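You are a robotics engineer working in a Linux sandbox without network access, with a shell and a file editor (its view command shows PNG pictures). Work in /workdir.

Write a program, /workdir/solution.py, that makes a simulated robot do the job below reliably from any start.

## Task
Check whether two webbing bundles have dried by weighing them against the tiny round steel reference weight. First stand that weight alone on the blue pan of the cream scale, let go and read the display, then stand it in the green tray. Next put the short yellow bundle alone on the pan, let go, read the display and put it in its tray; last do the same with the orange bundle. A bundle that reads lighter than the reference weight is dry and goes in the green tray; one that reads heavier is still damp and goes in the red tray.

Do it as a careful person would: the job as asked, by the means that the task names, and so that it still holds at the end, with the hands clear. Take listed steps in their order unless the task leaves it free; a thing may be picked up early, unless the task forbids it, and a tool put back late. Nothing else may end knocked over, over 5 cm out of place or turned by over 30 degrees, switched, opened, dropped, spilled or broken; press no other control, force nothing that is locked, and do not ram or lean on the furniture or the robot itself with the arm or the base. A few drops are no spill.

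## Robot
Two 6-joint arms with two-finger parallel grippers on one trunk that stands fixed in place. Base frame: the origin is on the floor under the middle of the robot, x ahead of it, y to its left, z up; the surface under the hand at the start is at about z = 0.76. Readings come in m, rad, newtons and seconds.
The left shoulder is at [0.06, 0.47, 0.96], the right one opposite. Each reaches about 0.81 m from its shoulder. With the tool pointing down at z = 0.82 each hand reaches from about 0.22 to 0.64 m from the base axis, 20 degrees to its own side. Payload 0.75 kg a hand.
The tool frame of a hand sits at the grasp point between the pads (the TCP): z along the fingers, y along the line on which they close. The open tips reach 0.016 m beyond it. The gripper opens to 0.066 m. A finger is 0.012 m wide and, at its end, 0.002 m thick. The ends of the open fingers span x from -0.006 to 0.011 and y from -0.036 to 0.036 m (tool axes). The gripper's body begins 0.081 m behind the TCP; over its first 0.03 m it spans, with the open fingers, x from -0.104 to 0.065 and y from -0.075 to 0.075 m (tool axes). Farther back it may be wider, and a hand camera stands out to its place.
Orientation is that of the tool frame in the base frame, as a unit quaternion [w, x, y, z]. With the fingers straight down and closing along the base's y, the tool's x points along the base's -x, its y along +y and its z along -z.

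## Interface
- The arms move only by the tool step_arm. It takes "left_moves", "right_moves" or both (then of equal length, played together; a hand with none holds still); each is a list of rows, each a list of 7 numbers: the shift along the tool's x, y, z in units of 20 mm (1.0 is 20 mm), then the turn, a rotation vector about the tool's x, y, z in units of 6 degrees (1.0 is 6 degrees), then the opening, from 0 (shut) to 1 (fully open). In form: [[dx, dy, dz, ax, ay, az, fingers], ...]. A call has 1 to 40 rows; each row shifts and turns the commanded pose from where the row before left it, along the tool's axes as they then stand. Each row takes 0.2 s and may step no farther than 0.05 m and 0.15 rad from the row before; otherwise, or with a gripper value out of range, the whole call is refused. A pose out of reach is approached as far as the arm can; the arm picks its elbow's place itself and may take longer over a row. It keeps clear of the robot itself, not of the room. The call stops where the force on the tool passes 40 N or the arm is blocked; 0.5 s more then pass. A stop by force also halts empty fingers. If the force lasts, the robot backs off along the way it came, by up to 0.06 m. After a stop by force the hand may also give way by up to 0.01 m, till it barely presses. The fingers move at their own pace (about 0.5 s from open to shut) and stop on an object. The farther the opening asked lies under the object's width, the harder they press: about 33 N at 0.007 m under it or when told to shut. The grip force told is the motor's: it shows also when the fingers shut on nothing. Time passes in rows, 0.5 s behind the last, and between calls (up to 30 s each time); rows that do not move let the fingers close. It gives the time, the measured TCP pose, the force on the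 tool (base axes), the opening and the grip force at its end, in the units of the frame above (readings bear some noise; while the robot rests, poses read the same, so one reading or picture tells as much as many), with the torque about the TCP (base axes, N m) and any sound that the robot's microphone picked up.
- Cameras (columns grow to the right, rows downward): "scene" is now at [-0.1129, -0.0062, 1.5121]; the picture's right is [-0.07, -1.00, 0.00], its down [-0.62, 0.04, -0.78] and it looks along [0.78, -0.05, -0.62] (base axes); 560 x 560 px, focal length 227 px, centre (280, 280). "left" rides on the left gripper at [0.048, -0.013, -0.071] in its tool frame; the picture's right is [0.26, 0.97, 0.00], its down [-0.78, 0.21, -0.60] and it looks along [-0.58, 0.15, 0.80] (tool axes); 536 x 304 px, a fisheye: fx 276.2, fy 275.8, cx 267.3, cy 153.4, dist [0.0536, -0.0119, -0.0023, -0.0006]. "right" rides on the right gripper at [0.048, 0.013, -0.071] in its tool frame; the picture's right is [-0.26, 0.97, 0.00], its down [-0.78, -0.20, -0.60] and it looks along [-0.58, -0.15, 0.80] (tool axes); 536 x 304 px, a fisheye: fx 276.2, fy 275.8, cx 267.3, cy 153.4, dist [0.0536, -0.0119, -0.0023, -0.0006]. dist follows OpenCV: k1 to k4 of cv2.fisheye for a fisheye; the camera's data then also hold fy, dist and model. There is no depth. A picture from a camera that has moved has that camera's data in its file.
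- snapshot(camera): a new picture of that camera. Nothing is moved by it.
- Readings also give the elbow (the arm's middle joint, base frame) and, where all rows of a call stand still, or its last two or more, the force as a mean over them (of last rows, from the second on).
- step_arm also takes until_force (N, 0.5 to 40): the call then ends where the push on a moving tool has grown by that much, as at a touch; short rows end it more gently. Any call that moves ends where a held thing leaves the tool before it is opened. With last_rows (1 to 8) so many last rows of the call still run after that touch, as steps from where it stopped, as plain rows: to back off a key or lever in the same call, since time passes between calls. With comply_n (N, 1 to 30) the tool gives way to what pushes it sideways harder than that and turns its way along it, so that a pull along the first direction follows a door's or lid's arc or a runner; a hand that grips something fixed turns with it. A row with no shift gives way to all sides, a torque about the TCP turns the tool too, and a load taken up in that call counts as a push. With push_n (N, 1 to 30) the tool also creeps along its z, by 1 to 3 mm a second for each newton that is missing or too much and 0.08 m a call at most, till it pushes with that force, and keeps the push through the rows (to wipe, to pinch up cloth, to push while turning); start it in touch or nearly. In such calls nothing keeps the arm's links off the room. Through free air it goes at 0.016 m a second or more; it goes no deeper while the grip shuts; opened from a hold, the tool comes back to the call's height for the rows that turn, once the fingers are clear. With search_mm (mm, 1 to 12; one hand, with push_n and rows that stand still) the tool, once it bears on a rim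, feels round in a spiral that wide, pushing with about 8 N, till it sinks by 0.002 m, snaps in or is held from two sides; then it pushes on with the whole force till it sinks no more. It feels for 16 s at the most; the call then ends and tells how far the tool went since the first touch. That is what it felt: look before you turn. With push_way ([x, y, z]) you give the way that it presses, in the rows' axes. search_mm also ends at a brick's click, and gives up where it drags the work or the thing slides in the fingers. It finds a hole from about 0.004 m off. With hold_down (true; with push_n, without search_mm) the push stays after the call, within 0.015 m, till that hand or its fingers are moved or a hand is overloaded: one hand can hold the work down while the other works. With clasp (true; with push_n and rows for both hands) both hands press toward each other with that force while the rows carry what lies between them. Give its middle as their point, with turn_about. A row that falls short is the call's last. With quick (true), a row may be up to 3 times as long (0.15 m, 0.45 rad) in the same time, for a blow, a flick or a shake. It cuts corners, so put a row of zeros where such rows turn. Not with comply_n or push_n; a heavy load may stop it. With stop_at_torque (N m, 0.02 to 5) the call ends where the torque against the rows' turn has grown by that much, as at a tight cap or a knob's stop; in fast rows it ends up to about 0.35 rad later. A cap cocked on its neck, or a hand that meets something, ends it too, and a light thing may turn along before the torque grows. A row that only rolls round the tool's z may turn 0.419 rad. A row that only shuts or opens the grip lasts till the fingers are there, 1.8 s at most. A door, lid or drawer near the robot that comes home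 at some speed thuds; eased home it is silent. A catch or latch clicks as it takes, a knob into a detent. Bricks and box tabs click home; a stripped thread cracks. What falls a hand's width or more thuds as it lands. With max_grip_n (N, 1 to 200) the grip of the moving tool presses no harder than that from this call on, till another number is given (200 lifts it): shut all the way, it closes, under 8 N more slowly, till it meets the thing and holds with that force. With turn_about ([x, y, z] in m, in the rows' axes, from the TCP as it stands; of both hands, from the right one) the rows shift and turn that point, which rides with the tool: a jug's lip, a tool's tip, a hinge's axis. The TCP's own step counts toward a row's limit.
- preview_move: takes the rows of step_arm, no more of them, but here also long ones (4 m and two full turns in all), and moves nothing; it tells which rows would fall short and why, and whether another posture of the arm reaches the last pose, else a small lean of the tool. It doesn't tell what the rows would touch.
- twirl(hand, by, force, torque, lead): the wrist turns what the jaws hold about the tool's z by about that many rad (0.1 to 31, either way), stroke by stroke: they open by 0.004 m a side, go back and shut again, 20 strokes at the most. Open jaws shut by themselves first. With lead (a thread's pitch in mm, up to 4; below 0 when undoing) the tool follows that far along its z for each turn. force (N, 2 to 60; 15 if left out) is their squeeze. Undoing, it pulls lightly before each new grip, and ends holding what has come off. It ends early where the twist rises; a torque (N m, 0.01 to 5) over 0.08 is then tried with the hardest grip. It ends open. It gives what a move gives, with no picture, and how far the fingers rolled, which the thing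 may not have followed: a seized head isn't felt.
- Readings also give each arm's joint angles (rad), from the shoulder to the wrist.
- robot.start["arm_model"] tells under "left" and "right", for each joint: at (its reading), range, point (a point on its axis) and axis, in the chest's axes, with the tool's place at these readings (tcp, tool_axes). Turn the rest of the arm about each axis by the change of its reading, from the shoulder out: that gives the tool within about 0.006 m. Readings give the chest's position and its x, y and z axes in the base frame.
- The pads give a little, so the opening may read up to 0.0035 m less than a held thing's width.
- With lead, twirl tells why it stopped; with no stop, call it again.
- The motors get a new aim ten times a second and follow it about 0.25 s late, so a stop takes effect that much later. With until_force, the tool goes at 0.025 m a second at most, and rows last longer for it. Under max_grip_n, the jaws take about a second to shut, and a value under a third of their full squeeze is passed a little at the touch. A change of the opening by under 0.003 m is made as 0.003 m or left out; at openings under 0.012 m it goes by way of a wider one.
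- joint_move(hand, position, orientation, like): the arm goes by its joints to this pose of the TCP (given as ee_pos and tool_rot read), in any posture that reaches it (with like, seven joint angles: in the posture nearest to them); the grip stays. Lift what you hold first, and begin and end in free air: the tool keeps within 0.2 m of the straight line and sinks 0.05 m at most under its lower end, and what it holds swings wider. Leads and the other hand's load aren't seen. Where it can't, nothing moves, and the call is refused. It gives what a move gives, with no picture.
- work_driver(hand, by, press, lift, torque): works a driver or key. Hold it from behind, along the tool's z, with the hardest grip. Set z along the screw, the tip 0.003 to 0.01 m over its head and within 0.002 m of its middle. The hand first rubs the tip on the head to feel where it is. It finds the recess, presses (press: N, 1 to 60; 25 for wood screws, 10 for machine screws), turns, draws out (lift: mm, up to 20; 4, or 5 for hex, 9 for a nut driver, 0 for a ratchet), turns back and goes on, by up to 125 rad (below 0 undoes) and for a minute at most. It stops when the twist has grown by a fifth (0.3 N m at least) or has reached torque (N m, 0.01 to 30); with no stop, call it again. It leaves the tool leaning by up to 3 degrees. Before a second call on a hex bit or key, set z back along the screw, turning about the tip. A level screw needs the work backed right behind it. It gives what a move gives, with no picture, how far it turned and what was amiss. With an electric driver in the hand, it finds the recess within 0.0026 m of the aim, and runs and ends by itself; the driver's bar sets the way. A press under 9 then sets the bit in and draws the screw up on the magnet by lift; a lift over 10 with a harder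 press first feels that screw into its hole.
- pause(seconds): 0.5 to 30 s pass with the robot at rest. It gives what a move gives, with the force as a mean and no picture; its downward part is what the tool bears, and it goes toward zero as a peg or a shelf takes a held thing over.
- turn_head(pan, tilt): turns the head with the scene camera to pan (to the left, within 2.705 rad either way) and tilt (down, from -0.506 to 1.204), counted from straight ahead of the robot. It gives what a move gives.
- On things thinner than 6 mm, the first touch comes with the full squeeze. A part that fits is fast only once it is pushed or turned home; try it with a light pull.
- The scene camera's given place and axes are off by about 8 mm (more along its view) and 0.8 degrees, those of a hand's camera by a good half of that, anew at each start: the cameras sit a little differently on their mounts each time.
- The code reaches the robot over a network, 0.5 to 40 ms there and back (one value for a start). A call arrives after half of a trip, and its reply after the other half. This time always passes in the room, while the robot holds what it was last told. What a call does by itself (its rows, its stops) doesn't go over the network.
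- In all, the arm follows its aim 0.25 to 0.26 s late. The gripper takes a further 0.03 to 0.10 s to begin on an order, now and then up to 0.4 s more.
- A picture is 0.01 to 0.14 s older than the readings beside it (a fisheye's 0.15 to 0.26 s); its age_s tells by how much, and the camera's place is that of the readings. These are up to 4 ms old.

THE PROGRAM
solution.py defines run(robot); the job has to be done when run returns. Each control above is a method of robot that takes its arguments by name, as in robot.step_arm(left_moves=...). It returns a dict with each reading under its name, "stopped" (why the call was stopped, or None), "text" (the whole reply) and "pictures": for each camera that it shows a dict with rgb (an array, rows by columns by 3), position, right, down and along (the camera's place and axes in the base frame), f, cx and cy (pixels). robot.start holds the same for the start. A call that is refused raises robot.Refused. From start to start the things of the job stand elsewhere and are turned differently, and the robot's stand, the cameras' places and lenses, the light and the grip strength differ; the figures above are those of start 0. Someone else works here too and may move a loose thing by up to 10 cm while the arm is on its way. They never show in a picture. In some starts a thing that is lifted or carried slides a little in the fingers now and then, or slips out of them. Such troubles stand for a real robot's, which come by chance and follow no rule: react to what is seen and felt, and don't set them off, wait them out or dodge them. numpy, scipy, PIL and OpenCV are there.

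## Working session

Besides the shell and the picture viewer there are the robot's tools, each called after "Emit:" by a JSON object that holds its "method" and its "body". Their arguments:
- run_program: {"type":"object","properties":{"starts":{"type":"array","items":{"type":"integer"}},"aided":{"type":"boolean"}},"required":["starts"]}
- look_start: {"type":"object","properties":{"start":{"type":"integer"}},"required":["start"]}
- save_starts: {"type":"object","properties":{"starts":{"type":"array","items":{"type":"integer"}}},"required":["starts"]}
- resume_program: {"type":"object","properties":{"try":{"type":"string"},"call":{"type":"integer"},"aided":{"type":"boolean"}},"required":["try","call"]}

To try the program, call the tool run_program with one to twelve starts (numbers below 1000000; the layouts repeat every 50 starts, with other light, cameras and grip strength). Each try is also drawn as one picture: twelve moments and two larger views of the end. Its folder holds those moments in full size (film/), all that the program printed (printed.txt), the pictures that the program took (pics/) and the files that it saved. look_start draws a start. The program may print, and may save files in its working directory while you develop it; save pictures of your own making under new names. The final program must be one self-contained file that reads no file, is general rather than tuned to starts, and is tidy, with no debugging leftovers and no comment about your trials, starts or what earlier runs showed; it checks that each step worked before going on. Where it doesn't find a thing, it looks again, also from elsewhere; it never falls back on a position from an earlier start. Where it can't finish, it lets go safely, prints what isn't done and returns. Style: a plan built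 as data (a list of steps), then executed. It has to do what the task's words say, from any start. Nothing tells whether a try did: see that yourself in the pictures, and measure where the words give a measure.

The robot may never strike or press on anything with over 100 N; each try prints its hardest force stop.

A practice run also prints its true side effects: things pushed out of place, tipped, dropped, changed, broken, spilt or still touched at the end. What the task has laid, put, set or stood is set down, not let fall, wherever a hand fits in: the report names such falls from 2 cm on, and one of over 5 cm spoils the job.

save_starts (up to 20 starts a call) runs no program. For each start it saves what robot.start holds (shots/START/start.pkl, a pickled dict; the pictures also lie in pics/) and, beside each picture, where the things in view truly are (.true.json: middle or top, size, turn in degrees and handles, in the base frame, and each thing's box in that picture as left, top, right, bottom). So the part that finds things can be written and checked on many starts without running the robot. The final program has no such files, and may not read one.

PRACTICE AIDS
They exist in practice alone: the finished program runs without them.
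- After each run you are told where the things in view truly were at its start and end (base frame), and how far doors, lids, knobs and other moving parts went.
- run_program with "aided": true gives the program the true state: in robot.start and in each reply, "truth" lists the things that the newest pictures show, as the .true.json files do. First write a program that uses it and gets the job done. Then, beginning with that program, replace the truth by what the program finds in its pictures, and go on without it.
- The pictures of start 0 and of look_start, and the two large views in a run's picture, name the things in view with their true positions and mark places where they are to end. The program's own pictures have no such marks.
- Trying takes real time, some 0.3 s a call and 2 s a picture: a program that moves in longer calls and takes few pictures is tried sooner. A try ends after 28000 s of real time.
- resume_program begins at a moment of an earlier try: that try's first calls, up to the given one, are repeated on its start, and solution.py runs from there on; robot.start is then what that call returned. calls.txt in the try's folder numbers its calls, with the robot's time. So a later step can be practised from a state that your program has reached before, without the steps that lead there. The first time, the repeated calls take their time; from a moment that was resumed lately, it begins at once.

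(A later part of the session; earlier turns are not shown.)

```bash
cd /workdir && cat devlog.py show.py t_plan.py solution.py; cat runs/008_start0/printed.txt
```

```text
import main, pickle, copy, time, traceback, numpy as np
from main import *
np.set_printoptions(suppress=True,precision=3,linewidth=200)
def descr(T):
    x=-T[:3,0]; h=np.arctan2(x[1],x[0]); l=(turn('z',-h)@T)[:3,2]
    return '%s h%.0f t%.0f r%.0f'%(T[:3,3],np.degrees(h),np.degrees(np.arctan2(l[0],-l[2])),np.degrees(np.arcsin(T[2,1])))
def bare(p):
    q=copy.copy(p); q.__dict__={k:v for k,v in p.__dict__.items() if k not in('smooth','hsv','_gradients','edge_field')}; return q
def I(v): return '['+' '.join('%.1f'%x for x in v)+']'
class Spy:
    def __init__(s,r): s.r=r; s.n=0; s.last=r.start; s.truth=r.start.get('truth'); s.reading=r.start
    def __getattr__(s,k):
        f=getattr(s.r,k)
        if k in('start','Refused'): return f
        def g(**kw):
            s.n+=1; out=f(**kw); s.last=out
            if 'left_ee_pos' in out: s.reading=out
            if k=='snapshot': s.truth=out.get('truth')
            if k in('step_arm','joint_move'):
                extra=[l for l in out['text'].split('\n') if any(w in l.lower() for w in('sound','heard','thud','reach','stop','slid','slip'))]
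                if out['stopped'] or extra: print('   !!',s.n,out['stopped'],extra)
            return out
        return g
def true_of(T,n):
    for t in T or []:
        if n=='weight' and t['name']=='check weight' or t['name']=='webbing bundle' and n in BUNDLES and abs(t['size'][0]-SIZE[n][0])<1e-3 and t['size'][2]<.035: return t
def run(robot,job_class=None):
    spy=Spy(robot); log=[]; J=main.Job
    def wrap(name,after=None,before=None):
        f=getattr(J,name); f=getattr(f,'orig',f)
        def g(self,*a,**k):
            c=before(self,*a,**k) if before else None
            try: r=f(self,*a,**k)
            except Setback: 
                if name in('move','travel'): after(self,None,c,*a,**k)
                raise
            if after: after(self,r,c,*a,**k)
            return r
        g.orig=f; setattr(J,name,g)
    def moved(tag):
        def f(self,r,c,goal,*a,**k):
            d=step_between(goal,self.tool); w=(self.tool[:3,3]-goal[:3,3])*1e3
            print(' #%d %s %s %s err %s rot %s F%s op%.1f'%(spy.n,self.hand[0],tag,descr(goal),I(w),I(np.degrees(d[3:])),I(spy.reading[self.hand+'_contact_force']),self.arm.opening*1e3))
        return f
    wrap('move',moved('move')); wrap('travel',moved('trav'))
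    def snapped(self,p,c,cam): log.append(dict(n=spy.n,p=bare(p),b0=self.belief.copy(),truth=spy.truth,held=self.held,name=None,ok=None,b=None,crates=self.crates,t=spy.reading['time']))
    wrap('snapshot',snapped)
    def pre(self,name,*a,**k):
        main.DEBUG.clear(); return (self.tool,self.belief.pose(name),time.process_time())
    def looked(self,r,c,name,*a,**k):
        e=log[-1]; e.update(name=name,ok=r is not None,b=self.belief.copy()); P=self.belief.pose(name); s=''
        if self.held==name: rel=step_between(c[1],P); P=self.tool@P
        else: rel=step_between(inverse(c[0])@c[1],inverse(self.tool)@P)
        t=true_of(spy.truth,name)
        if t: s='true-err %s z%.3f'%(I((placed(P,(SIZE[name]*[0,0,.5])[None])[0]-t['centre'])*1e3),t['centre'][2])+('' if name=='weight' else ' %.1f'%((np.degrees(np.arctan2(P[1,0],P[0,0]))-t['yaw']+90)%180-90))
        print(' #%d   look%d %s %s change %s %s %s %s %.1fs'%(spy.n,len(log)-1,name,'ok' if r else 'FAIL',I(rel[:3]*1e3),I(np.degrees(rel[3:])),s,main.DEBUG[-2:] or '',time.process_time()-c[2]))
    wrap('look',looked,pre)
    wrap('choose_grip',lambda self,g,c,name,*a: print(' grip',name,g.hand,descr(self.belief.pose(name)@g.tool),'op%.0f gap%.0f off%.0f'%(g.opening*1e3,g.gap*1e3,g.tool[0,3]*1e3)))
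    def surveyed(self,r,c):
        print(' survey',{n:I(self.belief.pose(n)[:2,3]*1e3) for n in SIZE if self.belief.knows(n)},[(I((p[:2,3]-s[:2]/2)*1e3),I((p[:2,3]+s[:2]/2)*1e3)) for p,s in self.crates])
    wrap('survey',surveyed)
    wrap('let_go',lambda self,r,c,*a: print(' #%d let go'%spy.n,descr(self.tool),'thing',(self.tool@c)[:3,3],'tilt %.1f'%np.degrees(np.arccos(min(1,(self.tool@c)[2,2])))),lambda self,*a:self.belief.pose(self.held))
    try: main.run(spy)
    finally: pickle.dump(log,open('log.pkl','wb')); print('calls',spy.n,'pictures',len(log),'time',spy.reading['time'])
# show.py RUN i j k ... : montage of logged looks with the belief drawn in
from cal2 import *
import sys,glob
run=sorted(glob.glob(f'runs/*{sys.argv[1]}'))[-1]; L=pickle.load(open(run+'/log.pkl','rb')); ims=[]
ids=[]
for a in sys.argv[2:]: ids+=list(range(int(a.split('-')[0]),int(a.split('-')[-1])+1))
z=2 if len(ids)<=4 else 1
for i in ids:
    e=L[i]; p=e['p']; b=e['b'] or (L[i+1]['b0'] if i+1<len(L) else e['b0'])
    names=[n for n in SIZE if b.knows(n) and (b.holder[n] in(None,p.camera))]
    im=draw(b,p,names,z=2)
    if z==1: im=cv2.resize(im,None,fx=.6,fy=.6,interpolation=cv2.INTER_AREA)
    if p.camera=='scene': H,W=(608,1072) if z==2 else (365,643); im=cv2.resize(im[im.shape[0]//5:im.shape[0]//5+im.shape[1]*H//W],(W,H))
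    cv2.putText(im,f"{i} {e['name']} {e['ok']}",(4,20),0,.7,(255,0,0),2); ims.append(im)
mont(ims,2 if z==2 else 3)
from main import *
import main,json,time,sys
from dev import find
np.set_printoptions(suppress=True,precision=3,linewidth=200)
def world(s):
    T=sum([json.load(open(f'shots/{s}/pics/000_{c}.true.json'))['things'] for c in ('scene','left','right')],[]); b=Belief()
    for n,tn in (('green','green pass tray'),('red','red reject tray')):
        t=find(T,tn)['top']; b.reset(n,shift(t[0],t[1],.76),[3e-4]*6)
    t=find(T,'counting scale pan')['top']; b.reset('scale',shift(t[0]-.055,t[1],.76),[3e-4]*6); dy=t[1]-.043
    for n,L in (('yellow',.154),('orange',.19)):
        t=find(T,'webbing bundle',L); b.reset(n,shift(*t['centre'][:2],.76)@turn('z',np.radians(t['yaw'])),[3e-4]*5+[.006])
    t=find(T,'check weight'); b.reset('weight',shift(*t['centre'][:2],.76),[3e-4]*6)
    return b,[(shift(.658,-.45+dy,.76),np.array([.2,.6,.12]))]
def descr(T):
    z=T[:3,2]; x=-T[:3,0]; h=np.arctan2(x[1],x[0]); l=(turn('z',-h)@T)[:3,2]
    return '%s hd%4.0f tilt%3.0f roll%3.0f'%(T[:3,3],np.degrees(h),np.degrees(np.arctan2(l[0],-l[2])),np.degrees(np.arcsin(T[2,1])))
def step(b,cr,n,pl,taker=None):
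    t=time.time(); L=Landing(b,cr,n,pl,taker); g=best_grip(b,cr,n,L)
    if not g: print('  ',n,pl,'NONE',round(time.time()-t,1)); return False
    P=b.pose(n)@g.tool; c,sp=L.best(g.hand,g.tool,g.opening); Q=b.pose(pl)@sp@g.tool
    gp=Room(b,cr,without=(n,'table')+('scale',)*(b.support(P[:3,3])[0]=='scale')).gap(placed(P,hand_points(g.opening)))
    print('  ',n[:3],pl[:3],g.hand[0],descr(P),'op%.0f gap%.0f clr%3.0f off%3.0f q3 %.2f'%(g.opening*1e3,g.gap*1e3,gp*1e3,g.tool[0,3]*1e3,joints_for(g.hand,P)[2]),'->',descr(Q),'c%.1f clr%.0f q3 %.2f'%(c,1e3*L.room.gap(placed(Q,hand_points(g.opening))),joints_for(g.hand,Q)[2]),'%.1fs'%(time.time()-t))
    b.reset(n,b.pose(pl)@sp,[3e-4]*6); return True
if __name__=='__main__':
  for s in map(int,sys.argv[1:]):
    b,cr=world(s); print(s)
    for n,pl in [('weight','scale'),('weight','green'),('yellow','scale'),('yellow','green'),('orange','scale'),('orange','red')]: step(b,cr,n,pl)
import sys
sys.path.insert(0, '/workdir')
import devlog
def run(robot):
    devlog.run(robot)
 #6 l trav [0.373 0.345 0.963] h-15 t10 r0 err [0.1 -0.6 5.6] rot [-0.1 -0.9 -0.2] F[3.6 0.3 3.5] op66.1
 #8 l trav [0.27 0.42 1.08] h-0 t0 r0 err [-2.8 0.2 2.0] rot [0.2 -0.6 0.1] F[-1.3 -1.1 -5.5] op66.1
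 #9 r trav [ 0.328 -0.322  0.962] h30 t10 r0 err [0.8 -0.2 5.8] rot [0.0 -0.8 0.1] F[4.4 1.4 3.5] op66.1
 survey {'yellow': '[481.8 -459.7]', 'orange': '[345.0 317.0]', 'green': '[451.4 -280.4]', 'red': '[513.3 331.8]', 'scale': '[522.0 43.2]'} [('[568.3 -723.5]', '[753.5 -146.3]')]
 #11 r trav [ 0.27 -0.42  1.08] h-0 t0 r0 err [-2.2 -0.8 0.4] rot [-0.0 -0.8 -0.2] F[1.2 1.5 -1.9] op66.1
 #15 r trav [ 0.338 -0.48   0.87 ] h-0 t0 r0 err [2.3 0.3 5.9] rot [0.1 -1.0 -0.2] F[1.7 0.7 3.9] op66.1
 #16   look4 weight ok change [1.5 -10.2 -0.0] [-1.3 -0.1 0.0] true-err [0.9 3.8 -0.0] z0.780 [(0.02, 0.61, 4.0, np.float64(0.9))] 0.2s
 #18   look5 weight ok change [-0.0 -0.1 0.5] [-0.3 -0.0 -0.0] true-err [1.0 4.5 -0.0] z0.780 [(0.02, 0.57, 3.9, np.float64(0.9))] 0.1s
 grip weight right [ 0.366 -0.489  0.785] h60 t20 r0 op56 gap16 off-0
 #19 r trav [ 0.351 -0.526  0.864] h75 t10 r0 err [1.1 -1.1 2.4] rot [0.6 0.3 -0.1] F[1.0 1.7 -2.9] op66.1
 #20   look6 weight ok change [2.6 -3.9 0.3] [0.2 -0.8 0.5] true-err [0.5 4.0 -0.2] z0.780 [(0.02, 0.66, 5.0, np.float64(0.95))] 0.2s
 #22   look7 weight ok change [-0.0 0.1 -0.3] [-0.0 -0.0 -0.0] true-err [0.4 3.9 -0.2] z0.780 [(0.02, 0.66, 3.3, np.float64(0.95))] 0.2s
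 grip weight right [ 0.365 -0.49   0.785] h60 t20 r0 op56 gap16 off-0
 #23 r trav [ 0.353 -0.511  0.871] h60 t20 r0 err [2.4 -1.7 3.8] rot [0.7 0.2 -0.6] F[2.8 0.0 -1.5] op66.1
 #25   look8 weight ok change [0.9 -0.4 -0.0] [-0.0 -0.0 -0.2] true-err [0.8 3.5 -0.2] z0.780 [(0.02, 0.72, 3.5, np.float64(0.975))] 0.1s
 #26 r move [ 0.365 -0.49   0.841] h60 t20 r0 err [0.7 0.4 1.4] rot [0.5 0.1 -0.1] F[2.7 -1.7 7.8] op56.0
 #27   look9 weight FAIL change [0.0 0.0 0.0] [-0.0 -0.0 -0.0] true-err [31.8 87.5 -0.2] z0.780 [(0.02, 0.14, 7.1, np.float64(0.4))] 0.1s
setback: weight is no longer where it was
 #28 r move [ 0.366 -0.49   0.92 ] h60 t20 r-0 err [0.1 -1.2 4.7] rot [1.0 0.0 -0.1] F[2.3 -2.5 -9.0] op56.0
 grip weight right [ 0.365 -0.49   0.785] h60 t20 r0 op56 gap16 off-0
 #30 r trav [ 0.351 -0.527  0.864] h75 t10 r0 err [1.9 -0.9 3.9] rot [0.7 -0.0 -0.1] F[0.6 -0.2 1.0] op56.0
 #32   look10 weight FAIL change [-0.4 0.8 -0.4] [0.0 0.0 -0.0] true-err [31.8 87.5 -0.2] z0.780 [(0.02, 0.08, 4.5, np.float64(0.275)), (0.14, 0.38, 7.5, np.float64(0.775))] 0.4s
 #33 r trav [ 0.375 -0.514  0.87 ] h120 t0 r0 err [-0.5 -1.1 0.2] rot [0.2 -0.0 0.3] F[1.9 -0.5 -3.2] op66.1
 #34   look11 weight FAIL change [-0.1 0.3 -0.0] [-0.1 -0.1 -0.3] true-err [31.4 87.3 -0.2] z0.780 [(0.02, 0.07, 3.4, np.float64(0.25)), (0.14, 0.37, 6.4, np.float64(0.65))] 0.5s
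 #35 r trav [ 0.27 -0.42  1.08] h-0 t0 r0 err [-1.5 -1.2 2.1] rot [-0.1 -0.7 -0.1] F[2.8 -0.3 1.9] op66.1
 #39 r trav [ 0.304 -0.552  0.87 ] h-15 t0 r0 err [2.8 0.8 5.1] rot [0.0 -0.6 0.2] F[2.4 -1.8 1.2] op66.1
 #40   look13 weight ok change [6.7 -11.3 -3.4] [0.5 0.6 0.1] true-err [0.3 2.8 -0.0] z0.780 [(0.02, 0.6, 5.4, np.float64(0.95))] 0.1s
 #42   look14 weight ok change [0.1 -0.2 -0.7] [0.0 0.7 0.5] true-err [2.8 2.4 -0.0] z0.780 [(0.02, 0.52, 3.6, np.float64(0.9))] 0.1s
 grip weight right [ 0.337 -0.574  0.785] h-90 t20 r-0 op56 gap16 off0
 #43 r trav [ 0.337 -0.549  0.871] h-90 t20 r-0 err [0.2 -0.7 1.7] rot [-0.0 0.1 0.5] F[-2.5 -0.6 -5.4] op66.1
 #45   look15 weight ok change [-0.3 10.6 -8.7] [1.7 -0.1 -4.9] true-err [1.5 1.6 -0.0] z0.780 [(0.02, 0.51, 10.0, np.float64(0.8))] 0.1s
 #46 r move [ 0.336 -0.575  0.841] h-94 t20 r-0 err [0.4 0.4 0.6] rot [-0.3 0.2 -0.0] F[2.9 0.7 6.7] op56.0
 #47   look16 weight ok change [-1.2 -7.1 9.1] [0.7 -0.5 -5.7] true-err [8.5 2.3 -0.0] z0.780 [(0.02, 0.71, 20.5, np.float64(0.95))] 0.1s
 #48 r move [ 0.343 -0.574  0.826] h-95 t20 r-0 err [-0.1 -0.0 -0.5] rot [0.2 0.1 0.3] F[-11.6 3.5 4.4] op56.0
 #49   look17 weight ok change [-0.3 -0.0 0.1] [-0.1 -0.3 0.1] true-err [7.9 2.2 -0.0] z0.780 [(0.02, 0.61, 2.8, np.float64(0.875))] 0.1s
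 #50 r move [ 0.342 -0.574  0.81 ] h-95 t20 r-0 err [0.4 -1.1 -0.5] rot [0.2 0.1 0.5] F[3.4 -0.9 6.6] op56.0
 #51 r move [ 0.342 -0.574  0.785] h-95 t20 r-0 err [2.0 -0.7 -0.2] rot [0.0 -0.0 0.3] F[4.6 -1.2 6.8] op56.0
 #53 r move [ 0.344 -0.575  0.815] h-95 t20 r0 err [2.0 0.7 3.9] rot [-0.7 0.1 0.0] F[1.8 0.7 -11.5] op22.9
 #54   look18 weight ok change [2.4 3.1 0.4] [-1.0 -0.0 -0.0] true-err [8.7 5.1 1.2] z0.813 [(0.008, 0.61, 4.0, np.float64(0.825))] 0.0s
 #55 r trav [ 0.505 -0.048  0.923] h30 t19 r0 err [0.5 -3.6 -2.6] rot [0.3 0.6 0.3] F[0.2 0.5 0.3] op22.9
 #56   look19 weight ok change [0.7 0.4 -0.2] [1.0 -1.5 0.1] true-err [-7.0 8.6 -0.3] z0.915 [(0.008, 0.53, 3.7, np.float64(0.825))] 0.1s
 #57 r move [ 0.505 -0.048  0.909] h31 t20 r-1 err [0.7 -2.6 -2.7] rot [0.3 0.6 0.2] F[18.9 17.2 1.6] op22.9
 #64 let go [ 0.507 -0.049  0.888] h30 t20 r-2 thing [ 0.504 -0.05   0.864] tilt 0.2
 #66 r move [ 0.507 -0.049  0.939] h30 t20 r-2 err [0.4 -0.4 -8.3] rot [0.2 0.8 -0.0] F[4.9 4.4 -6.4] op56.0
 #67   look20 weight ok change [-2.6 -1.6 -0.3] [-0.0 0.2 -0.2] true-err [-6.2 9.9 0.0] z0.884 [(0.02, 0.73, 3.3, np.float64(0.95))] 0.1s
weight: set down, scale
 #68 r trav [0.34  0.041 0.933] h60 t20 r0 err [1.0 -1.7 -4.9] rot [0.5 0.6 0.2] F[3.7 3.5 6.6] op56.0
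 #71   look21 scale ok change [1.8 4.9 -5.2] [-0.3 -0.2 0.0]   0.5s
 #73   look22 scale ok change [0.8 1.3 -1.1] [0.2 -0.1 0.2]   0.5s
weight: reads 100 g
 grip weight right [ 0.503 -0.051  0.889] h45 t20 r-0 op56 gap16 off-0
 #74 r trav [ 0.463 -0.085  0.96 ] h45 t20 r0 err [-0.5 1.5 -1.5] rot [0.3 0.1 -0.2] F[11.4 11.1 2.4] op65.8
 #75   look23 weight ok change [-2.8 1.8 4.5] [0.1 0.2 -0.5] true-err [-7.7 9.5 0.1] z0.884 [(0.02, 0.66, 5.3, np.float64(0.975))] 0.2s
 #77   look24 weight ok change [0.2 0.5 0.6] [-0.1 -0.0 0.0] true-err [-7.9 9.6 0.1] z0.884 [(0.02, 0.65, 3.9, np.float64(0.925))] 0.2s
 grip weight right [ 0.503 -0.051  0.89 ] h45 t20 r-0 op56 gap16 off-0
 #78 r trav [ 0.485 -0.068  0.976] h45 t20 r-0 err [-2.1 -1.0 -0.9] rot [0.1 0.1 -0.1] F[-11.3 -11.2 -6.5] op65.8
 #80   look25 weight ok change [-0.7 0.8 1.0] [0.1 0.2 -0.2] true-err [-7.7 9.5 0.1] z0.884 [(0.02, 0.67, 2.5, np.float64(0.975))] 0.1s
 #81 r move [ 0.503 -0.051  0.946] h45 t20 r-0 err [-0.1 -1.2 -4.2] rot [0.2 0.4 0.1] F[-21.2 -21.1 -4.9] op56.0
 #82   look26 weight ok change [0.6 -0.0 -0.1] [-0.1 0.2 -0.1] true-err [-7.6 9.5 0.1] z0.884 [(0.02, 0.69, 2.8, np.float64(0.95))] 0.1s
 #83 r move [ 0.503 -0.051  0.931] h45 t20 r-0 err [0.2 0.6 -0.3] rot [0.0 0.2 0.0] F[4.7 2.9 6.6] op56.0
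 #84   look27 weight ok change [0.1 0.2 -0.1] [0.1 0.1 0.0] true-err [-7.4 9.5 0.1] z0.884 [(0.02, 0.65, 4.0, np.float64(0.95))] 0.1s
 #85 r move [ 0.503 -0.051  0.915] h45 t20 r-0 err [0.1 0.4 0.1] rot [-0.1 0.0 0.1] F[4.0 3.9 7.7] op56.0
 #86 r move [ 0.503 -0.051  0.89 ] h45 t20 r-0 err [0.1 0.3 -1.8] rot [-0.1 0.0 0.1] F[4.4 3.6 5.3] op56.0
 #88 r move [ 0.503 -0.05   0.917] h45 t20 r-0 err [-0.6 -1.0 -5.2] rot [0.1 0.8 0.2] F[-0.4 -0.5 -11.3] op22.9
 #89   look28 weight ok change [1.7 1.5 0.6] [0.1 -1.2 0.0] true-err [-9.0 8.9 0.4] z0.909 [(0.008, 0.58, 4.8, np.float64(0.875))] 0.0s
 #90 r trav [ 0.46  -0.197  0.877] h92 t20 r-1 err [-0.6 -1.1 -1.5] rot [-0.1 0.4 -0.3] F[3.8 3.0 5.9] op22.9
 #91   look29 weight ok change [-0.1 0.4 0.1] [0.3 0.1 0.1] true-err [-5.9 8.2 1.1] z0.874 [(0.008, 0.66, 5.2, np.float64(0.875))] 0.1s
 #92 r move [ 0.46  -0.197  0.806] h92 t20 r-1 err [1.0 -0.2 -0.0] rot [0.4 0.2 -0.1] F[4.0 2.5 4.5] op22.9
 #99 let go [ 0.462 -0.196  0.788] h92 t20 r-2 thing [ 0.462 -0.197  0.766] tilt 0.7
 #101 r move [ 0.463 -0.196  0.838] h92 t20 r-2 err [2.2 0.2 5.0] rot [0.7 -0.0 -0.4] F[0.9 0.5 -9.5] op56.0
 #102   look30 weight ok change [-1.0 -1.4 0.9] [0.2 0.2 0.1] true-err [-5.3 8.7 0.0] z0.784 [(0.02, 0.84, 2.1, np.float64(1.0))] 0.1s
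< truncated lines 183-191 >
...err [2.0 0.9 3.1] rot [-0.3 -0.5 0.2] F[-11.0 1.5 4.8] op58.0
 #112   look34 yellow ok change [-0.1 0.6 -0.2] [0.1 0.0 -0.0] true-err [-2.6 7.1 0.7] z0.772 0.9  0.0s
 #113 r move [ 0.461 -0.45   0.818] h-14 t20 r13 err [-0.7 -1.0 -0.2] rot [0.1 0.1 -0.1] F[-1.0 -0.6 5.2] op58.0
 #114   look35 yellow ok change [0.6 2.1 -1.1] [0.2 0.0 0.1] true-err [-2.5 6.8 0.8] z0.772 1.0  0.0s
 #115 r move [ 0.461 -0.451  0.802] h-14 t20 r13 err [0.6 -0.1 0.7] rot [-0.1 -0.2 0.1] F[1.6 -0.1 6.3] op58.0
 #116 r move [ 0.461 -0.451  0.791] h-14 t20 r13 err [0.7 -0.4 0.8] rot [0.1 -0.2 0.2] F[3.3 -1.3 6.7] op58.0
 #118 r move [ 0.462 -0.451  0.82 ] h-14 t20 r14 err [0.5 0.9 4.0] rot [-0.4 -0.6 -0.3] F[-0.9 1.5 -11.5] op38.9
 #119   look36 yellow ok change [-2.0 2.0 -2.6] [-0.5 1.4 0.0] true-err [-1.4 7.5 -2.6] z0.807 0.2  0.0s
 #120 r trav [ 0.534 -0.047  0.932] h-5 t18 r13 err [-1.6 0.1 -1.2] rot [-0.0 0.3 0.4] F[-5.2 -5.7 -1.6] op38.9
 #121   look37 yellow ok change [-2.3 -0.0 -0.2] [-0.0 0.3 0.1] true-err [-10.9 16.8 11.8] z0.912 2.1  0.1s
 #122 r move [ 0.532 -0.047  0.917] h-5 t18 r13 err [-1.7 0.6 -2.2] rot [0.0 0.2 0.1] F[3.6 4.6 5.8] op38.9
 #127 let go [ 0.532 -0.045  0.908] h-5 t18 r14 thing [ 0.546 -0.042  0.876] tilt 1.1
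 #129 r move [ 0.53  -0.046  0.944] h-5 t18 r14 err [-1.8 0.9 -4.5] rot [-0.1 0.7 0.0] F[-0.3 0.8 -7.8] op57.7
 #130   look38 yellow ok change [2.6 -0.6 15.0] [-1.3 -0.5 -0.2] true-err [-9.1 16.0 0.5] z0.876 1.8  0.1s
yellow: set down, scale
 #131 r trav [0.341 0.045 0.933] h60 t20 r0 err [1.9 -0.5 -0.9] rot [0.1 -0.2 0.4] F[3.0 4.9 5.3] op57.7
 #134   look39 scale ok change [-6.8 9.6 -4.9] [0.2 0.1 0.8]   0.6s
 #136   look40 scale ok change [0.5 1.1 -1.2] [0.2 0.0 0.1]   0.6s
yellow: reads 72 g
 grip yellow right [ 0.535 -0.045  0.892] h-3 t30 r5 op66 gap12 off12
 #137 r trav [ 0.436 -0.057  0.977] h15 t20 r0 err [-0.7 1.4 -0.6] rot [-0.4 0.1 -0.1] F[12.3 15.9 4.5] op65.8
 #138   look41 yellow ok change [-2.6 8.5 4.3] [-0.1 1.1 -1.1] true-err [-9.6 12.0 0.5] z0.876 2.2  0.1s
 #140   look42 yellow ok change [0.9 0.1 1.1] [-0.1 -0.2 0.0] true-err [-9.7 11.8 0.6] z0.876 2.1  0.1s
 grip yellow right [ 0.534 -0.05   0.892] h-3 t30 r5 op66 gap12 off12
 #141 r trav [ 0.509 -0.048  0.963] h-3 t30 r5 err [-2.7 0.6 2.9] rot [-0.5 0.3 0.0] F[-2.5 -1.6 -1.1] op65.8
 #142   look43 yellow ok change [1.1 2.2 2.6] [0.5 -0.2 0.1] true-err [-9.6 11.7 0.6] z0.876 2.1  0.1s
 #143 r move [ 0.534 -0.05   0.933] h-3 t30 r5 err [-1.2 -2.6 -2.2] rot [0.3 0.5 -0.2] F[-20.7 -20.9 -3.0] op65.8
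 #144   look44 yellow ok change [-0.6 0.9 0.0] [-0.0 -0.1 -0.1] true-err [-9.6 11.7 0.6] z0.876 2.0  0.0s
 #145 r move [ 0.534 -0.05   0.918] h-3 t30 r5 err [-1.4 -0.1 -1.7] rot [0.1 0.4 -0.1] F[2.0 2.4 5.7] op65.8
 #146   look45 yellow ok change [0.2 0.1 -0.3] [-0.1 -0.2 -0.2] true-err [-9.5 11.8 0.6] z0.876 2.0  0.0s
 #147 r move [ 0.534 -0.049  0.902] h-3 t30 r5 err [0.1 0.8 -0.6] rot [0.0 0.3 0.1] F[3.5 5.0 6.5] op65.8
 #148 r move [ 0.534 -0.049  0.892] h-3 t30 r5 err [0.7 0.4 0.2] rot [0.2 0.1 0.2] F[4.5 4.0 5.4] op65.8
 #150 r move [ 0.535 -0.048  0.922] h-3 t30 r5 err [-0.3 0.3 -2.3] rot [0.0 0.2 0.2] F[-1.1 -2.2 -9.9] op37.1
 #151   look46 yellow ok change [-1.5 -0.3 -1.8] [-1.4 1.0 0.3] true-err [-8.6 11.0 -1.7] z0.904 2.1  0.0s
 #153 r trav [ 0.426 -0.266  0.884] h119 t29 r4 err [1.9 0.4 0.3] rot [0.1 0.5 -0.3] F[3.4 2.0 5.1] op37.1
 #154   look47 yellow ok change [-1.9 -0.1 0.1] [-1.0 0.1 -0.2] true-err [-5.4 12.2 -0.4] z0.869 0.9  0.1s
 #155 r move [ 0.426 -0.268  0.814] h119 t29 r3 err [0.7 0.2 -0.5] rot [-0.3 0.3 -0.1] F[5.0 0.5 5.0] op37.1
 #163 let go [ 0.428 -0.266  0.793] h120 t29 r2 thing [ 0.421 -0.254  0.763] tilt 0.4
 #165 r move [ 0.428 -0.266  0.828] h120 t29 r2 err [3.5 0.2 4.9] rot [0.8 0.3 -0.7] F[-2.0 0.5 -9.5] op65.8
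 #166   look48 yellow ok change [-1.0 -0.2 -0.3] [0.1 -0.1 -0.2] true-err [-5.9 12.0 0.5] z0.776 1.8  0.1s
yellow: set down, green
 grip orange left [0.342 0.335 0.786] h88 t-20 r-5 op66 gap2 off6
 #167 r trav [ 0.27 -0.42  1.08] h-0 t0 r0 err [-1.9 -0.8 5.4] rot [-0.4 -1.2 0.0] F[0.2 1.8 -0.5] op65.8
 #168 l trav [0.273 0.288 0.931] h15 t0 r0 err [2.2 -0.6 5.7] rot [0.8 -0.4 -0.2] F[0.3 0.6 0.3] op66.1
 #169   look49 orange ok change [3.7 -3.3 5.3] [0.3 -0.1 -0.4] true-err [-5.8 10.2 0.1] z0.775 0.1  0.1s
 #171   look50 orange ok change [0.2 0.5 0.8] [0.2 -0.0 0.2] true-err [-5.7 10.3 0.1] z0.775 0.3  0.1s
 grip orange left [0.343 0.337 0.786] h89 t-20 r-5 op66 gap2 off6
 #172 l trav [0.343 0.312 0.862] h89 t-20 r-5 err [1.1 -1.0 3.4] rot [0.6 -0.0 0.3] F[5.1 -2.6 -0.4] op66.1
 #173   look51 orange ok change [-2.2 5.6 -6.3] [1.0 -0.1 -0.3] true-err [-5.5 10.7 0.0] z0.775 -0.0  0.1s
 #174 l move [0.344 0.337 0.832] h88 t-20 r-4 err [1.0 -0.0 1.3] rot [0.3 0.2 -0.2] F[2.0 -1.5 8.6] op66.1
 #175   look52 orange ok change [-0.2 0.9 -1.1] [0.2 -0.1 -0.0] true-err [-5.6 10.6 0.0] z0.775 -0.0  0.0s
 #176 l move [0.344 0.337 0.817] h88 t-20 r-5 err [1.1 0.6 0.5] rot [0.2 -0.1 0.3] F[2.0 0.5 7.5] op66.1
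 #177   look53 orange ok change [0.0 -0.2 0.2] [-0.1 -0.1 0.0] true-err [-5.5 10.5 0.0] z0.775 0.0  0.0s
 #178 l move [0.344 0.337 0.801] h88 t-20 r-5 err [-0.1 0.3 0.6] rot [0.1 0.1 0.2] F[4.4 -1.0 7.3] op66.1
 #179 l move [0.344 0.337 0.786] h88 t-20 r-5 err [-1.0 0.1 -0.6] rot [-0.1 -0.2 -0.0] F[2.9 0.7 7.2] op66.1
 #181 l move [0.343 0.337 0.815] h88 t-20 r-4 err [1.3 0.3 3.2] rot [0.5 0.0 0.2] F[-0.6 0.2 -14.5] op56.0
 #182   look54 orange ok change [0.1 1.0 -4.1] [-0.8 -0.7 -0.1] true-err [-6.3 10.6 -4.9] z0.809 -0.1  0.0s
 #183 l trav [0.515 0.074 0.928] h89 t-20 r-4 err [-1.8 2.0 -2.6] rot [-0.3 -0.3 0.1] F[-11.4 9.1 -2.1] op56.0
 #184   look55 orange ok change [0.0 0.2 -0.6] [-0.1 -0.1 -0.1] true-err [1.9 14.8 0.6] z0.910 1.0  0.1s
 #185 l move [0.516 0.075 0.914] h89 t-21 r-4 err [-2.1 2.3 -7.9] rot [-0.7 -0.6 0.2] F[2.5 -2.6 4.9] op56.0
 #191 let go [0.516 0.075 0.894] h89 t-21 r-4 thing [0.516 0.068 0.865] tilt 0.4
 #193 l move [0.516 0.075 0.934] h89 t-21 r-4 err [-1.3 0.8 -9.2] rot [-0.7 -0.5 -0.2] F[-0.1 0.6 -8.1] op65.8
 #194   look56 orange ok change [0.9 -1.0 5.3] [-0.8 -0.6 0.5] true-err [1.9 14.9 0.0] z0.879 1.2  0.1s
orange: set down, scale
 #195 l trav [0.347 0.119 0.94 ] h-45 t10 r0 err [1.0 -2.1 0.3] rot [0.2 -0.2 -0.6] F[2.3 -4.2 -1.5] op65.8
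 #197   look57 scale ok change [15.0 -2.3 -7.1] [-0.5 -1.1 1.1]   0.6s
 #199   look58 scale ok change [0.9 -1.3 -1.7] [-0.1 -0.1 -0.0]   0.6s
orange: reads 160 g
 grip orange left [0.514 0.061 0.891] h-90 t30 r0 op66 gap3 off-8
 #200 l trav [0.493 0.173 1.019] h-90 t10 r0 err [-0.4 -0.0 6.1] rot [-0.6 -0.2 -0.2] F[-13.0 7.8 -5.6] op65.8
 #201   look59 orange ok change [0.8 18.7 18.8] [0.5 -0.4 -1.2] true-err [-3.5 16.5 0.0] z0.879 -0.1  0.2s
 #203   look60 orange ok change [0.1 0.1 0.2] [-0.1 -0.1 -0.0] true-err [-3.9 17.0 0.0] z0.879 -0.0  0.1s
 grip orange left [0.51  0.062 0.891] h-91 t30 r0 op66 gap3 off-8
 #204 l trav [0.51  0.087 0.966] h-91 t30 r0 err [0.4 0.6 4.8] rot [-0.4 -0.0 0.1] F[-15.5 9.7 -5.3] op65.8
 #205   look61 orange ok change [-1.3 -4.2 -0.7] [-0.6 0.2 -0.1] true-err [-4.4 16.6 0.0] z0.879 0.0  0.1s
 #206 l move [0.51  0.062 0.936] h-91 t30 r-0 err [-0.3 -0.6 -0.2] rot [0.1 0.1 -0.1] F[-18.1 14.0 -0.9] op65.8
 #207   look62 orange ok change [-0.6 -2.2 0.2] [-0.3 0.2 -0.2] true-err [-4.5 16.2 0.0] z0.879 0.0  0.0s
 #208 l move [0.509 0.062 0.921] h-91 t30 r-0 err [1.4 1.1 -0.6] rot [0.1 0.3 -0.2] F[0.2 0.0 4.5] op65.8
 #209   look63 orange ok change [-0.6 -0.9 -0.1] [-0.0 0.1 -0.1] true-err [-4.5 16.1 0.0] z0.879 -0.0  0.0s
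 #210 l move [0.509 0.062 0.905] h-91 t30 r-0 err [0.4 -0.3 0.1] rot [-0.1 0.1 0.1] F[4.7 -1.7 5.5] op65.8
 #211 l move [0.509 0.062 0.891] h-91 t30 r-0 err [0.7 -0.0 0.6] rot [-0.1 0.1 0.3] F[3.7 -3.8 6.4] op65.8
 #213 l move [0.51  0.061 0.92 ] h-91 t30 r0 err [-1.5 1.0 -10.6] rot [0.7 0.6 -0.2] F[0.7 -0.3 -10.9] op55.4
 #214   look64 orange ok change [1.3 -3.6 -3.0] [-0.3 -3.7 1.4] true-err [-1.6 16.6 -2.6] z0.898 1.1  0.0s
 #215 l trav [0.525 0.334 0.883] h-91 t34 r-0 err [0.5 -0.4 -1.5] rot [-0.3 0.3 0.3] F[3.8 0.2 4.5] op55.4
 #216   look65 orange ok change [0.5 0.5 1.7] [1.1 1.9 -0.5] true-err [-12.3 11.8 -1.8] z0.871 1.0  0.1s
 #217 l move [0.526 0.332 0.811] h-91 t32 r1 err [0.8 0.6 -0.3] rot [-0.2 0.0 -0.1] F[4.6 -0.6 4.6] op55.4
 #225 let go [0.531 0.332 0.792] h-91 t33 r2 thing [0.534 0.341 0.765] tilt 0.9
 #227 l move [0.531 0.332 0.832] h-91 t33 r2 err [2.4 -0.1 4.0] rot [-0.4 -0.1 0.3] F[-0.6 -0.4 -9.1] op66.1
 #228   look66 orange ok change [-3.0 2.9 1.0] [1.6 0.8 -1.4] true-err [-11.5 13.4 0.0] z0.779 -0.0  0.1s
orange: set down, red
 #229 l trav [0.43  0.348 0.919] h-15 t10 r0 err [1.5 -1.0 2.8] rot [0.2 -0.4 -0.2] F[4.1 -1.9 -2.8] op66.1
 #230   look67 orange ok change [-1.0 0.7 -5.0] [0.5 0.0 0.7] true-err [-11.0 12.8 -0.0] z0.779 0.5  0.1s
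 #232   look68 orange ok change [-0.2 0.0 -0.0] [-0.0 -0.1 0.1] true-err [-11.0 12.7 -0.0] z0.779 0.6  0.1s
 #233 l trav [ 0.36  -0.157  0.857] h-75 t30 r0 err [-2.6 2.4 2.2] rot [-0.0 -0.4 -0.3] F[0.0 1.7 4.7] op66.1
 #234   look69 yellow ok change [-30.1 -27.4 12.8] [-0.8 1.3 -8.5] true-err [9.3 -7.2 0.5] z0.776 1.6  0.2s
 #236   look70 yellow ok change [-1.3 -0.0 0.4] [0.0 -0.1 -0.0] true-err [10.1 -8.7 0.5] z0.776 1.5  0.1s
 #237 l trav [0.27 0.42 1.08] h-0 t0 r0 err [-1.1 -0.5 4.7] rot [0.3 -1.3 0.1] F[7.9 -0.9 4.3] op66.1
 #244 r trav [ 0.412 -0.735  0.864] h-30 t10 r0 err [7.8 6.4 10.2] rot [-0.9 -1.0 0.0] F[3.0 6.1 4.8] op64.7
 #245   look73 weight FAIL change [-0.0 0.0 0.0] [-0.0 -0.0 -0.0] true-err [-24.6 -554.7 -4.0] z0.784 [(0.02, 0.21, 7.6, np.float64(0.325)), (0.14, 0.36, 12.7, np.float64(0.65))] 0.4s
 #246 r trav [ 0.442 -0.733  0.87 ] h-75 t0 r0 err [-0.2 0.7 2.5] rot [-0.4 -0.0 0.0] F[-4.8 2.5 -1.8] op65.8
 #247   look74 weight FAIL change [0.0 -0.0 0.0] [-0.0 0.0 -0.0] true-err [-24.6 -554.7 -4.0] z0.784 [(0.02, 0.26, 7.4, np.float64(0.3)), (0.14, 0.34, 15.6, np.float64(0.5))] 0.4s
 #248 r trav [ 0.27 -0.42  1.08] h-0 t0 r0 err [-1.1 -1.8 5.0] rot [-0.6 -1.2 0.1] F[4.6 1.9 1.5] op65.8
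 #252 r trav [ 0.323 -0.423  0.87 ] h30 t0 r0 err [3.4 1.0 7.0] rot [0.4 -1.3 0.2] F[6.8 1.1 4.2] op65.8
 #253   look76 weight FAIL change [-1.9 1.4 -2.2] [-0.0 -0.5 -0.0] true-err [-121.7 -210.2 -4.0] z0.784 [(0.02, 0.33, 10.0, np.float64(0.7)), (0.14, 0.33, 5.9, np.float64(0.575))] 0.5s
 #254 r trav [ 0.341 -0.423  0.873] h75 t-10 r0 err [1.6 0.4 3.4] rot [0.5 -0.6 0.3] F[-3.3 -2.1 -4.1] op65.8
 #255   look77 weight FAIL change [-2.5 1.9 0.9] [0.4 0.4 0.1] true-err [-121.7 -210.2 -4.0] z0.784 [(0.02, 0.32, 12.1, np.float64(0.65)), (0.14, 0.44, 15.4, np.float64(0.3))] 0.5s
 #256 r trav [ 0.27 -0.42  1.08] h-0 t0 r0 err [-2.8 -0.8 5.1] rot [-0.5 -0.9 0.3] F[-0.7 -1.4 -5.1] op65.8
setback: weight is not to be seen
 #257 r move [ 0.267 -0.421  1.115] h-0 t1 r0 err [-1.5 -0.1 3.1] rot [-0.1 -0.6 0.1] F[-9.7 -2.2 -11.7] op65.8
 #259 r trav [ 0.27 -0.42  1.08] h-0 t0 r0 err [0.0 0.5 5.5] rot [-0.4 -1.0 0.1] F[7.7 0.1 7.8] op65.8
 #266 r trav [ 0.486 -0.704  0.864] h-30 t10 r0 err [-0.4 2.0 5.4] rot [0.1 -0.6 -0.1] F[-7.5 5.2 1.5] op65.8
 #267   look80 weight FAIL change [0.0 0.0 -0.0] [-0.0 -0.0 0.0] true-err [49.8 -523.8 -4.0] z0.784 [(0.02, 0.15, 7.8, np.float64(0.35)), (0.14, 0.32, 8.1, np.float64(0.55))] 0.5s
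 #268 r trav [ 0.493 -0.73   0.87 ] h15 t0 r0 err [0.5 0.4 2.2] rot [-0.1 -0.2 0.2] F[-7.4 3.9 -3.1] op65.8
 #269   look81 weight FAIL change [-0.0 0.0 0.0] [0.0 -0.0 0.0] true-err [49.8 -523.8 -4.0] z0.784 [(0.02, 0.08, 4.2, np.float64(0.275)), (0.14, 0.38, 10.4, np.float64(0.625))] 0.5s
 #270 r trav [ 0.414 -0.734  0.864] h-30 t10 r0 err [8.7 0.9 6.1] rot [-0.4 -1.1 -1.2] F[15.8 -7.1 0.4] op65.5
 #271   look82 weight FAIL change [0.0 -0.0 0.0] [-0.0 0.0 -0.0] true-err [-22.7 -554.0 -4.0] z0.784 [(0.02, 0.22, 6.7, np.float64(0.325)), (0.14, 0.34, 10.6, np.float64(0.725))] 0.5s
 #272 r trav [ 0.444 -0.732  0.87 ] h-75 t0 r0 err [0.2 -1.0 3.6] rot [-0.1 -0.2 0.2] F[-1.6 -0.8 -0.1] op65.8
 #273   look83 weight FAIL change [-0.0 0.0 0.0] [0.0 -0.0 0.0] true-err [-22.7 -554.0 -4.0] z0.784 [(0.02, 0.2, 17.6, np.float64(0.125)), (0.14, 0.36, 20.0, np.float64(0.5))] 0.5s
 #274 r trav [ 0.27 -0.42  1.08] h-0 t0 r0 err [-1.0 0.5 6.1] rot [-0.4 -1.2 -0.1] F[3.6 -1.0 1.6] op65.8
 #278 r trav [ 0.473 -0.645  0.864] h-15 t10 r0 err [1.1 1.5 6.0] rot [0.1 -0.4 0.0] F[-5.1 2.2 1.5] op65.8
 #279   look85 weight FAIL change [0.0 0.0 0.0] [-0.0 0.0 0.0] true-err [41.8 -455.7 -4.0] z0.784 [(0.02, 0.11, 6.5, np.float64(0.5)), (0.14, 0.37, 11.8, np.float64(0.65))] 0.5s
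 #280 r trav [ 0.486 -0.669  0.87 ] h30 t0 r0 err [0.3 0.3 3.8] rot [0.3 -0.2 -0.2] F[-10.3 6.5 -2.5] op65.8
 #281   look86 weight FAIL change [0.0 0.0 0.0] [0.0 -0.0 -0.0] true-err [41.8 -455.7 -4.0] z0.784 [(0.02, 0.09, 1.0, np.float64(0.175)), (0.14, 0.39, 7.6, np.float64(0.65))] 0.6s
 #282 r trav [ 0.27 -0.42  1.08] h-0 t0 r0 err [-0.1 0.6 6.4] rot [-0.3 -1.3 0.1] F[3.8 1.1 1.0] op65.8
setback: weight is not to be seen
 #283 r move [ 0.27  -0.419  1.116] h-0 t1 r0 err [-0.6 -0.1 2.6] rot [-0.2 -0.3 0.0] F[-8.6 -1.5 -11.7] op65.8
 #285 r trav [ 0.27 -0.42  1.08] h-0 t0 r0 err [-0.2 -0.1 5.3] rot [-0.3 -0.7 0.2] F[9.5 1.0 6.4] op65.8
 #292 r trav [ 0.488 -0.706  0.864] h-30 t10 r0 err [1.0 1.4 7.3] rot [0.0 -0.4 -0.2] F[-10.5 5.4 -0.6] op65.8
 #293   look89 weight FAIL change [0.0 0.0 0.0] [0.0 0.0 -0.0] true-err [51.3 -525.6 -4.0] z0.784 [(0.02, 0.11, 7.4, np.float64(0.525)), (0.14, 0.32, 8.6, np.float64(0.45))] 0.6s
 #294 r trav [ 0.494 -0.732  0.87 ] h15 t0 r0 err [1.1 0.4 2.7] rot [-0.0 -0.5 0.2] F[-5.4 4.0 -2.1] op65.8
 #295   look90 weight FAIL change [-0.0 0.0 0.0] [-0.0 0.0 -0.0] true-err [51.3 -525.6 -4.0] z0.784 [(0.02, 0.1, 8.2, np.float64(0.525)), (0.14, 0.39, 10.3, np.float64(0.65))] 0.5s
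 #296 r trav [ 0.27 -0.42  1.08] h-0 t0 r0 err [-0.5 -1.3 6.5] rot [-0.4 -1.4 0.2] F[7.7 0.3 5.5] op65.8
 #300 r trav [ 0.479 -0.64   0.864] h-30 t10 r0 err [1.1 -0.1 5.4] rot [-0.2 -0.6 0.1] F[-2.6 2.2 1.8] op65.8
 #301   look92 weight FAIL change [0.0 -0.0 0.0] [0.0 0.0 0.0] true-err [43.1 -460.2 -4.0] z0.784 [(0.02, 0.1, 7.3, np.float64(0.55)), (0.14, 0.34, 7.2, np.float64(0.575))] 0.5s
 #302 r trav [ 0.486 -0.667  0.87 ] h15 t0 r0 err [1.1 0.4 3.7] rot [0.1 -0.4 0.3] F[-7.7 2.6 -4.0] op65.8
 #303   look93 weight FAIL change [0.0 -0.0 0.0] [-0.0 -0.0 0.0] true-err [43.1 -460.2 -4.0] z0.784 [(0.02, 0.08, 6.6, np.float64(0.175)), (0.14, 0.39, 10.5, np.float64(0.55))] 0.6s
 #304 r trav [ 0.27 -0.42  1.08] h-0 t0 r0 err [0.8 -0.3 6.0] rot [-0.1 -1.3 -0.1] F[7.8 -0.2 3.4] op65.8
setback: weight is not to be seen
 #305 r move [ 0.271 -0.42   1.116] h0 t1 r0 err [-0.3 0.1 2.7] rot [-0.2 -0.5 0.0] F[-9.6 -2.0 -11.7] op65.8
Stopped: weight is not to be seen. Not done: finish
 #307 r trav [ 0.27 -0.42  1.08] h-0 t0 r0 err [-0.8 0.7 3.4] rot [-0.1 -0.6 -0.1] F[9.6 3.6 6.8] op65.8
calls 307 pictures 94 time 550.5
```

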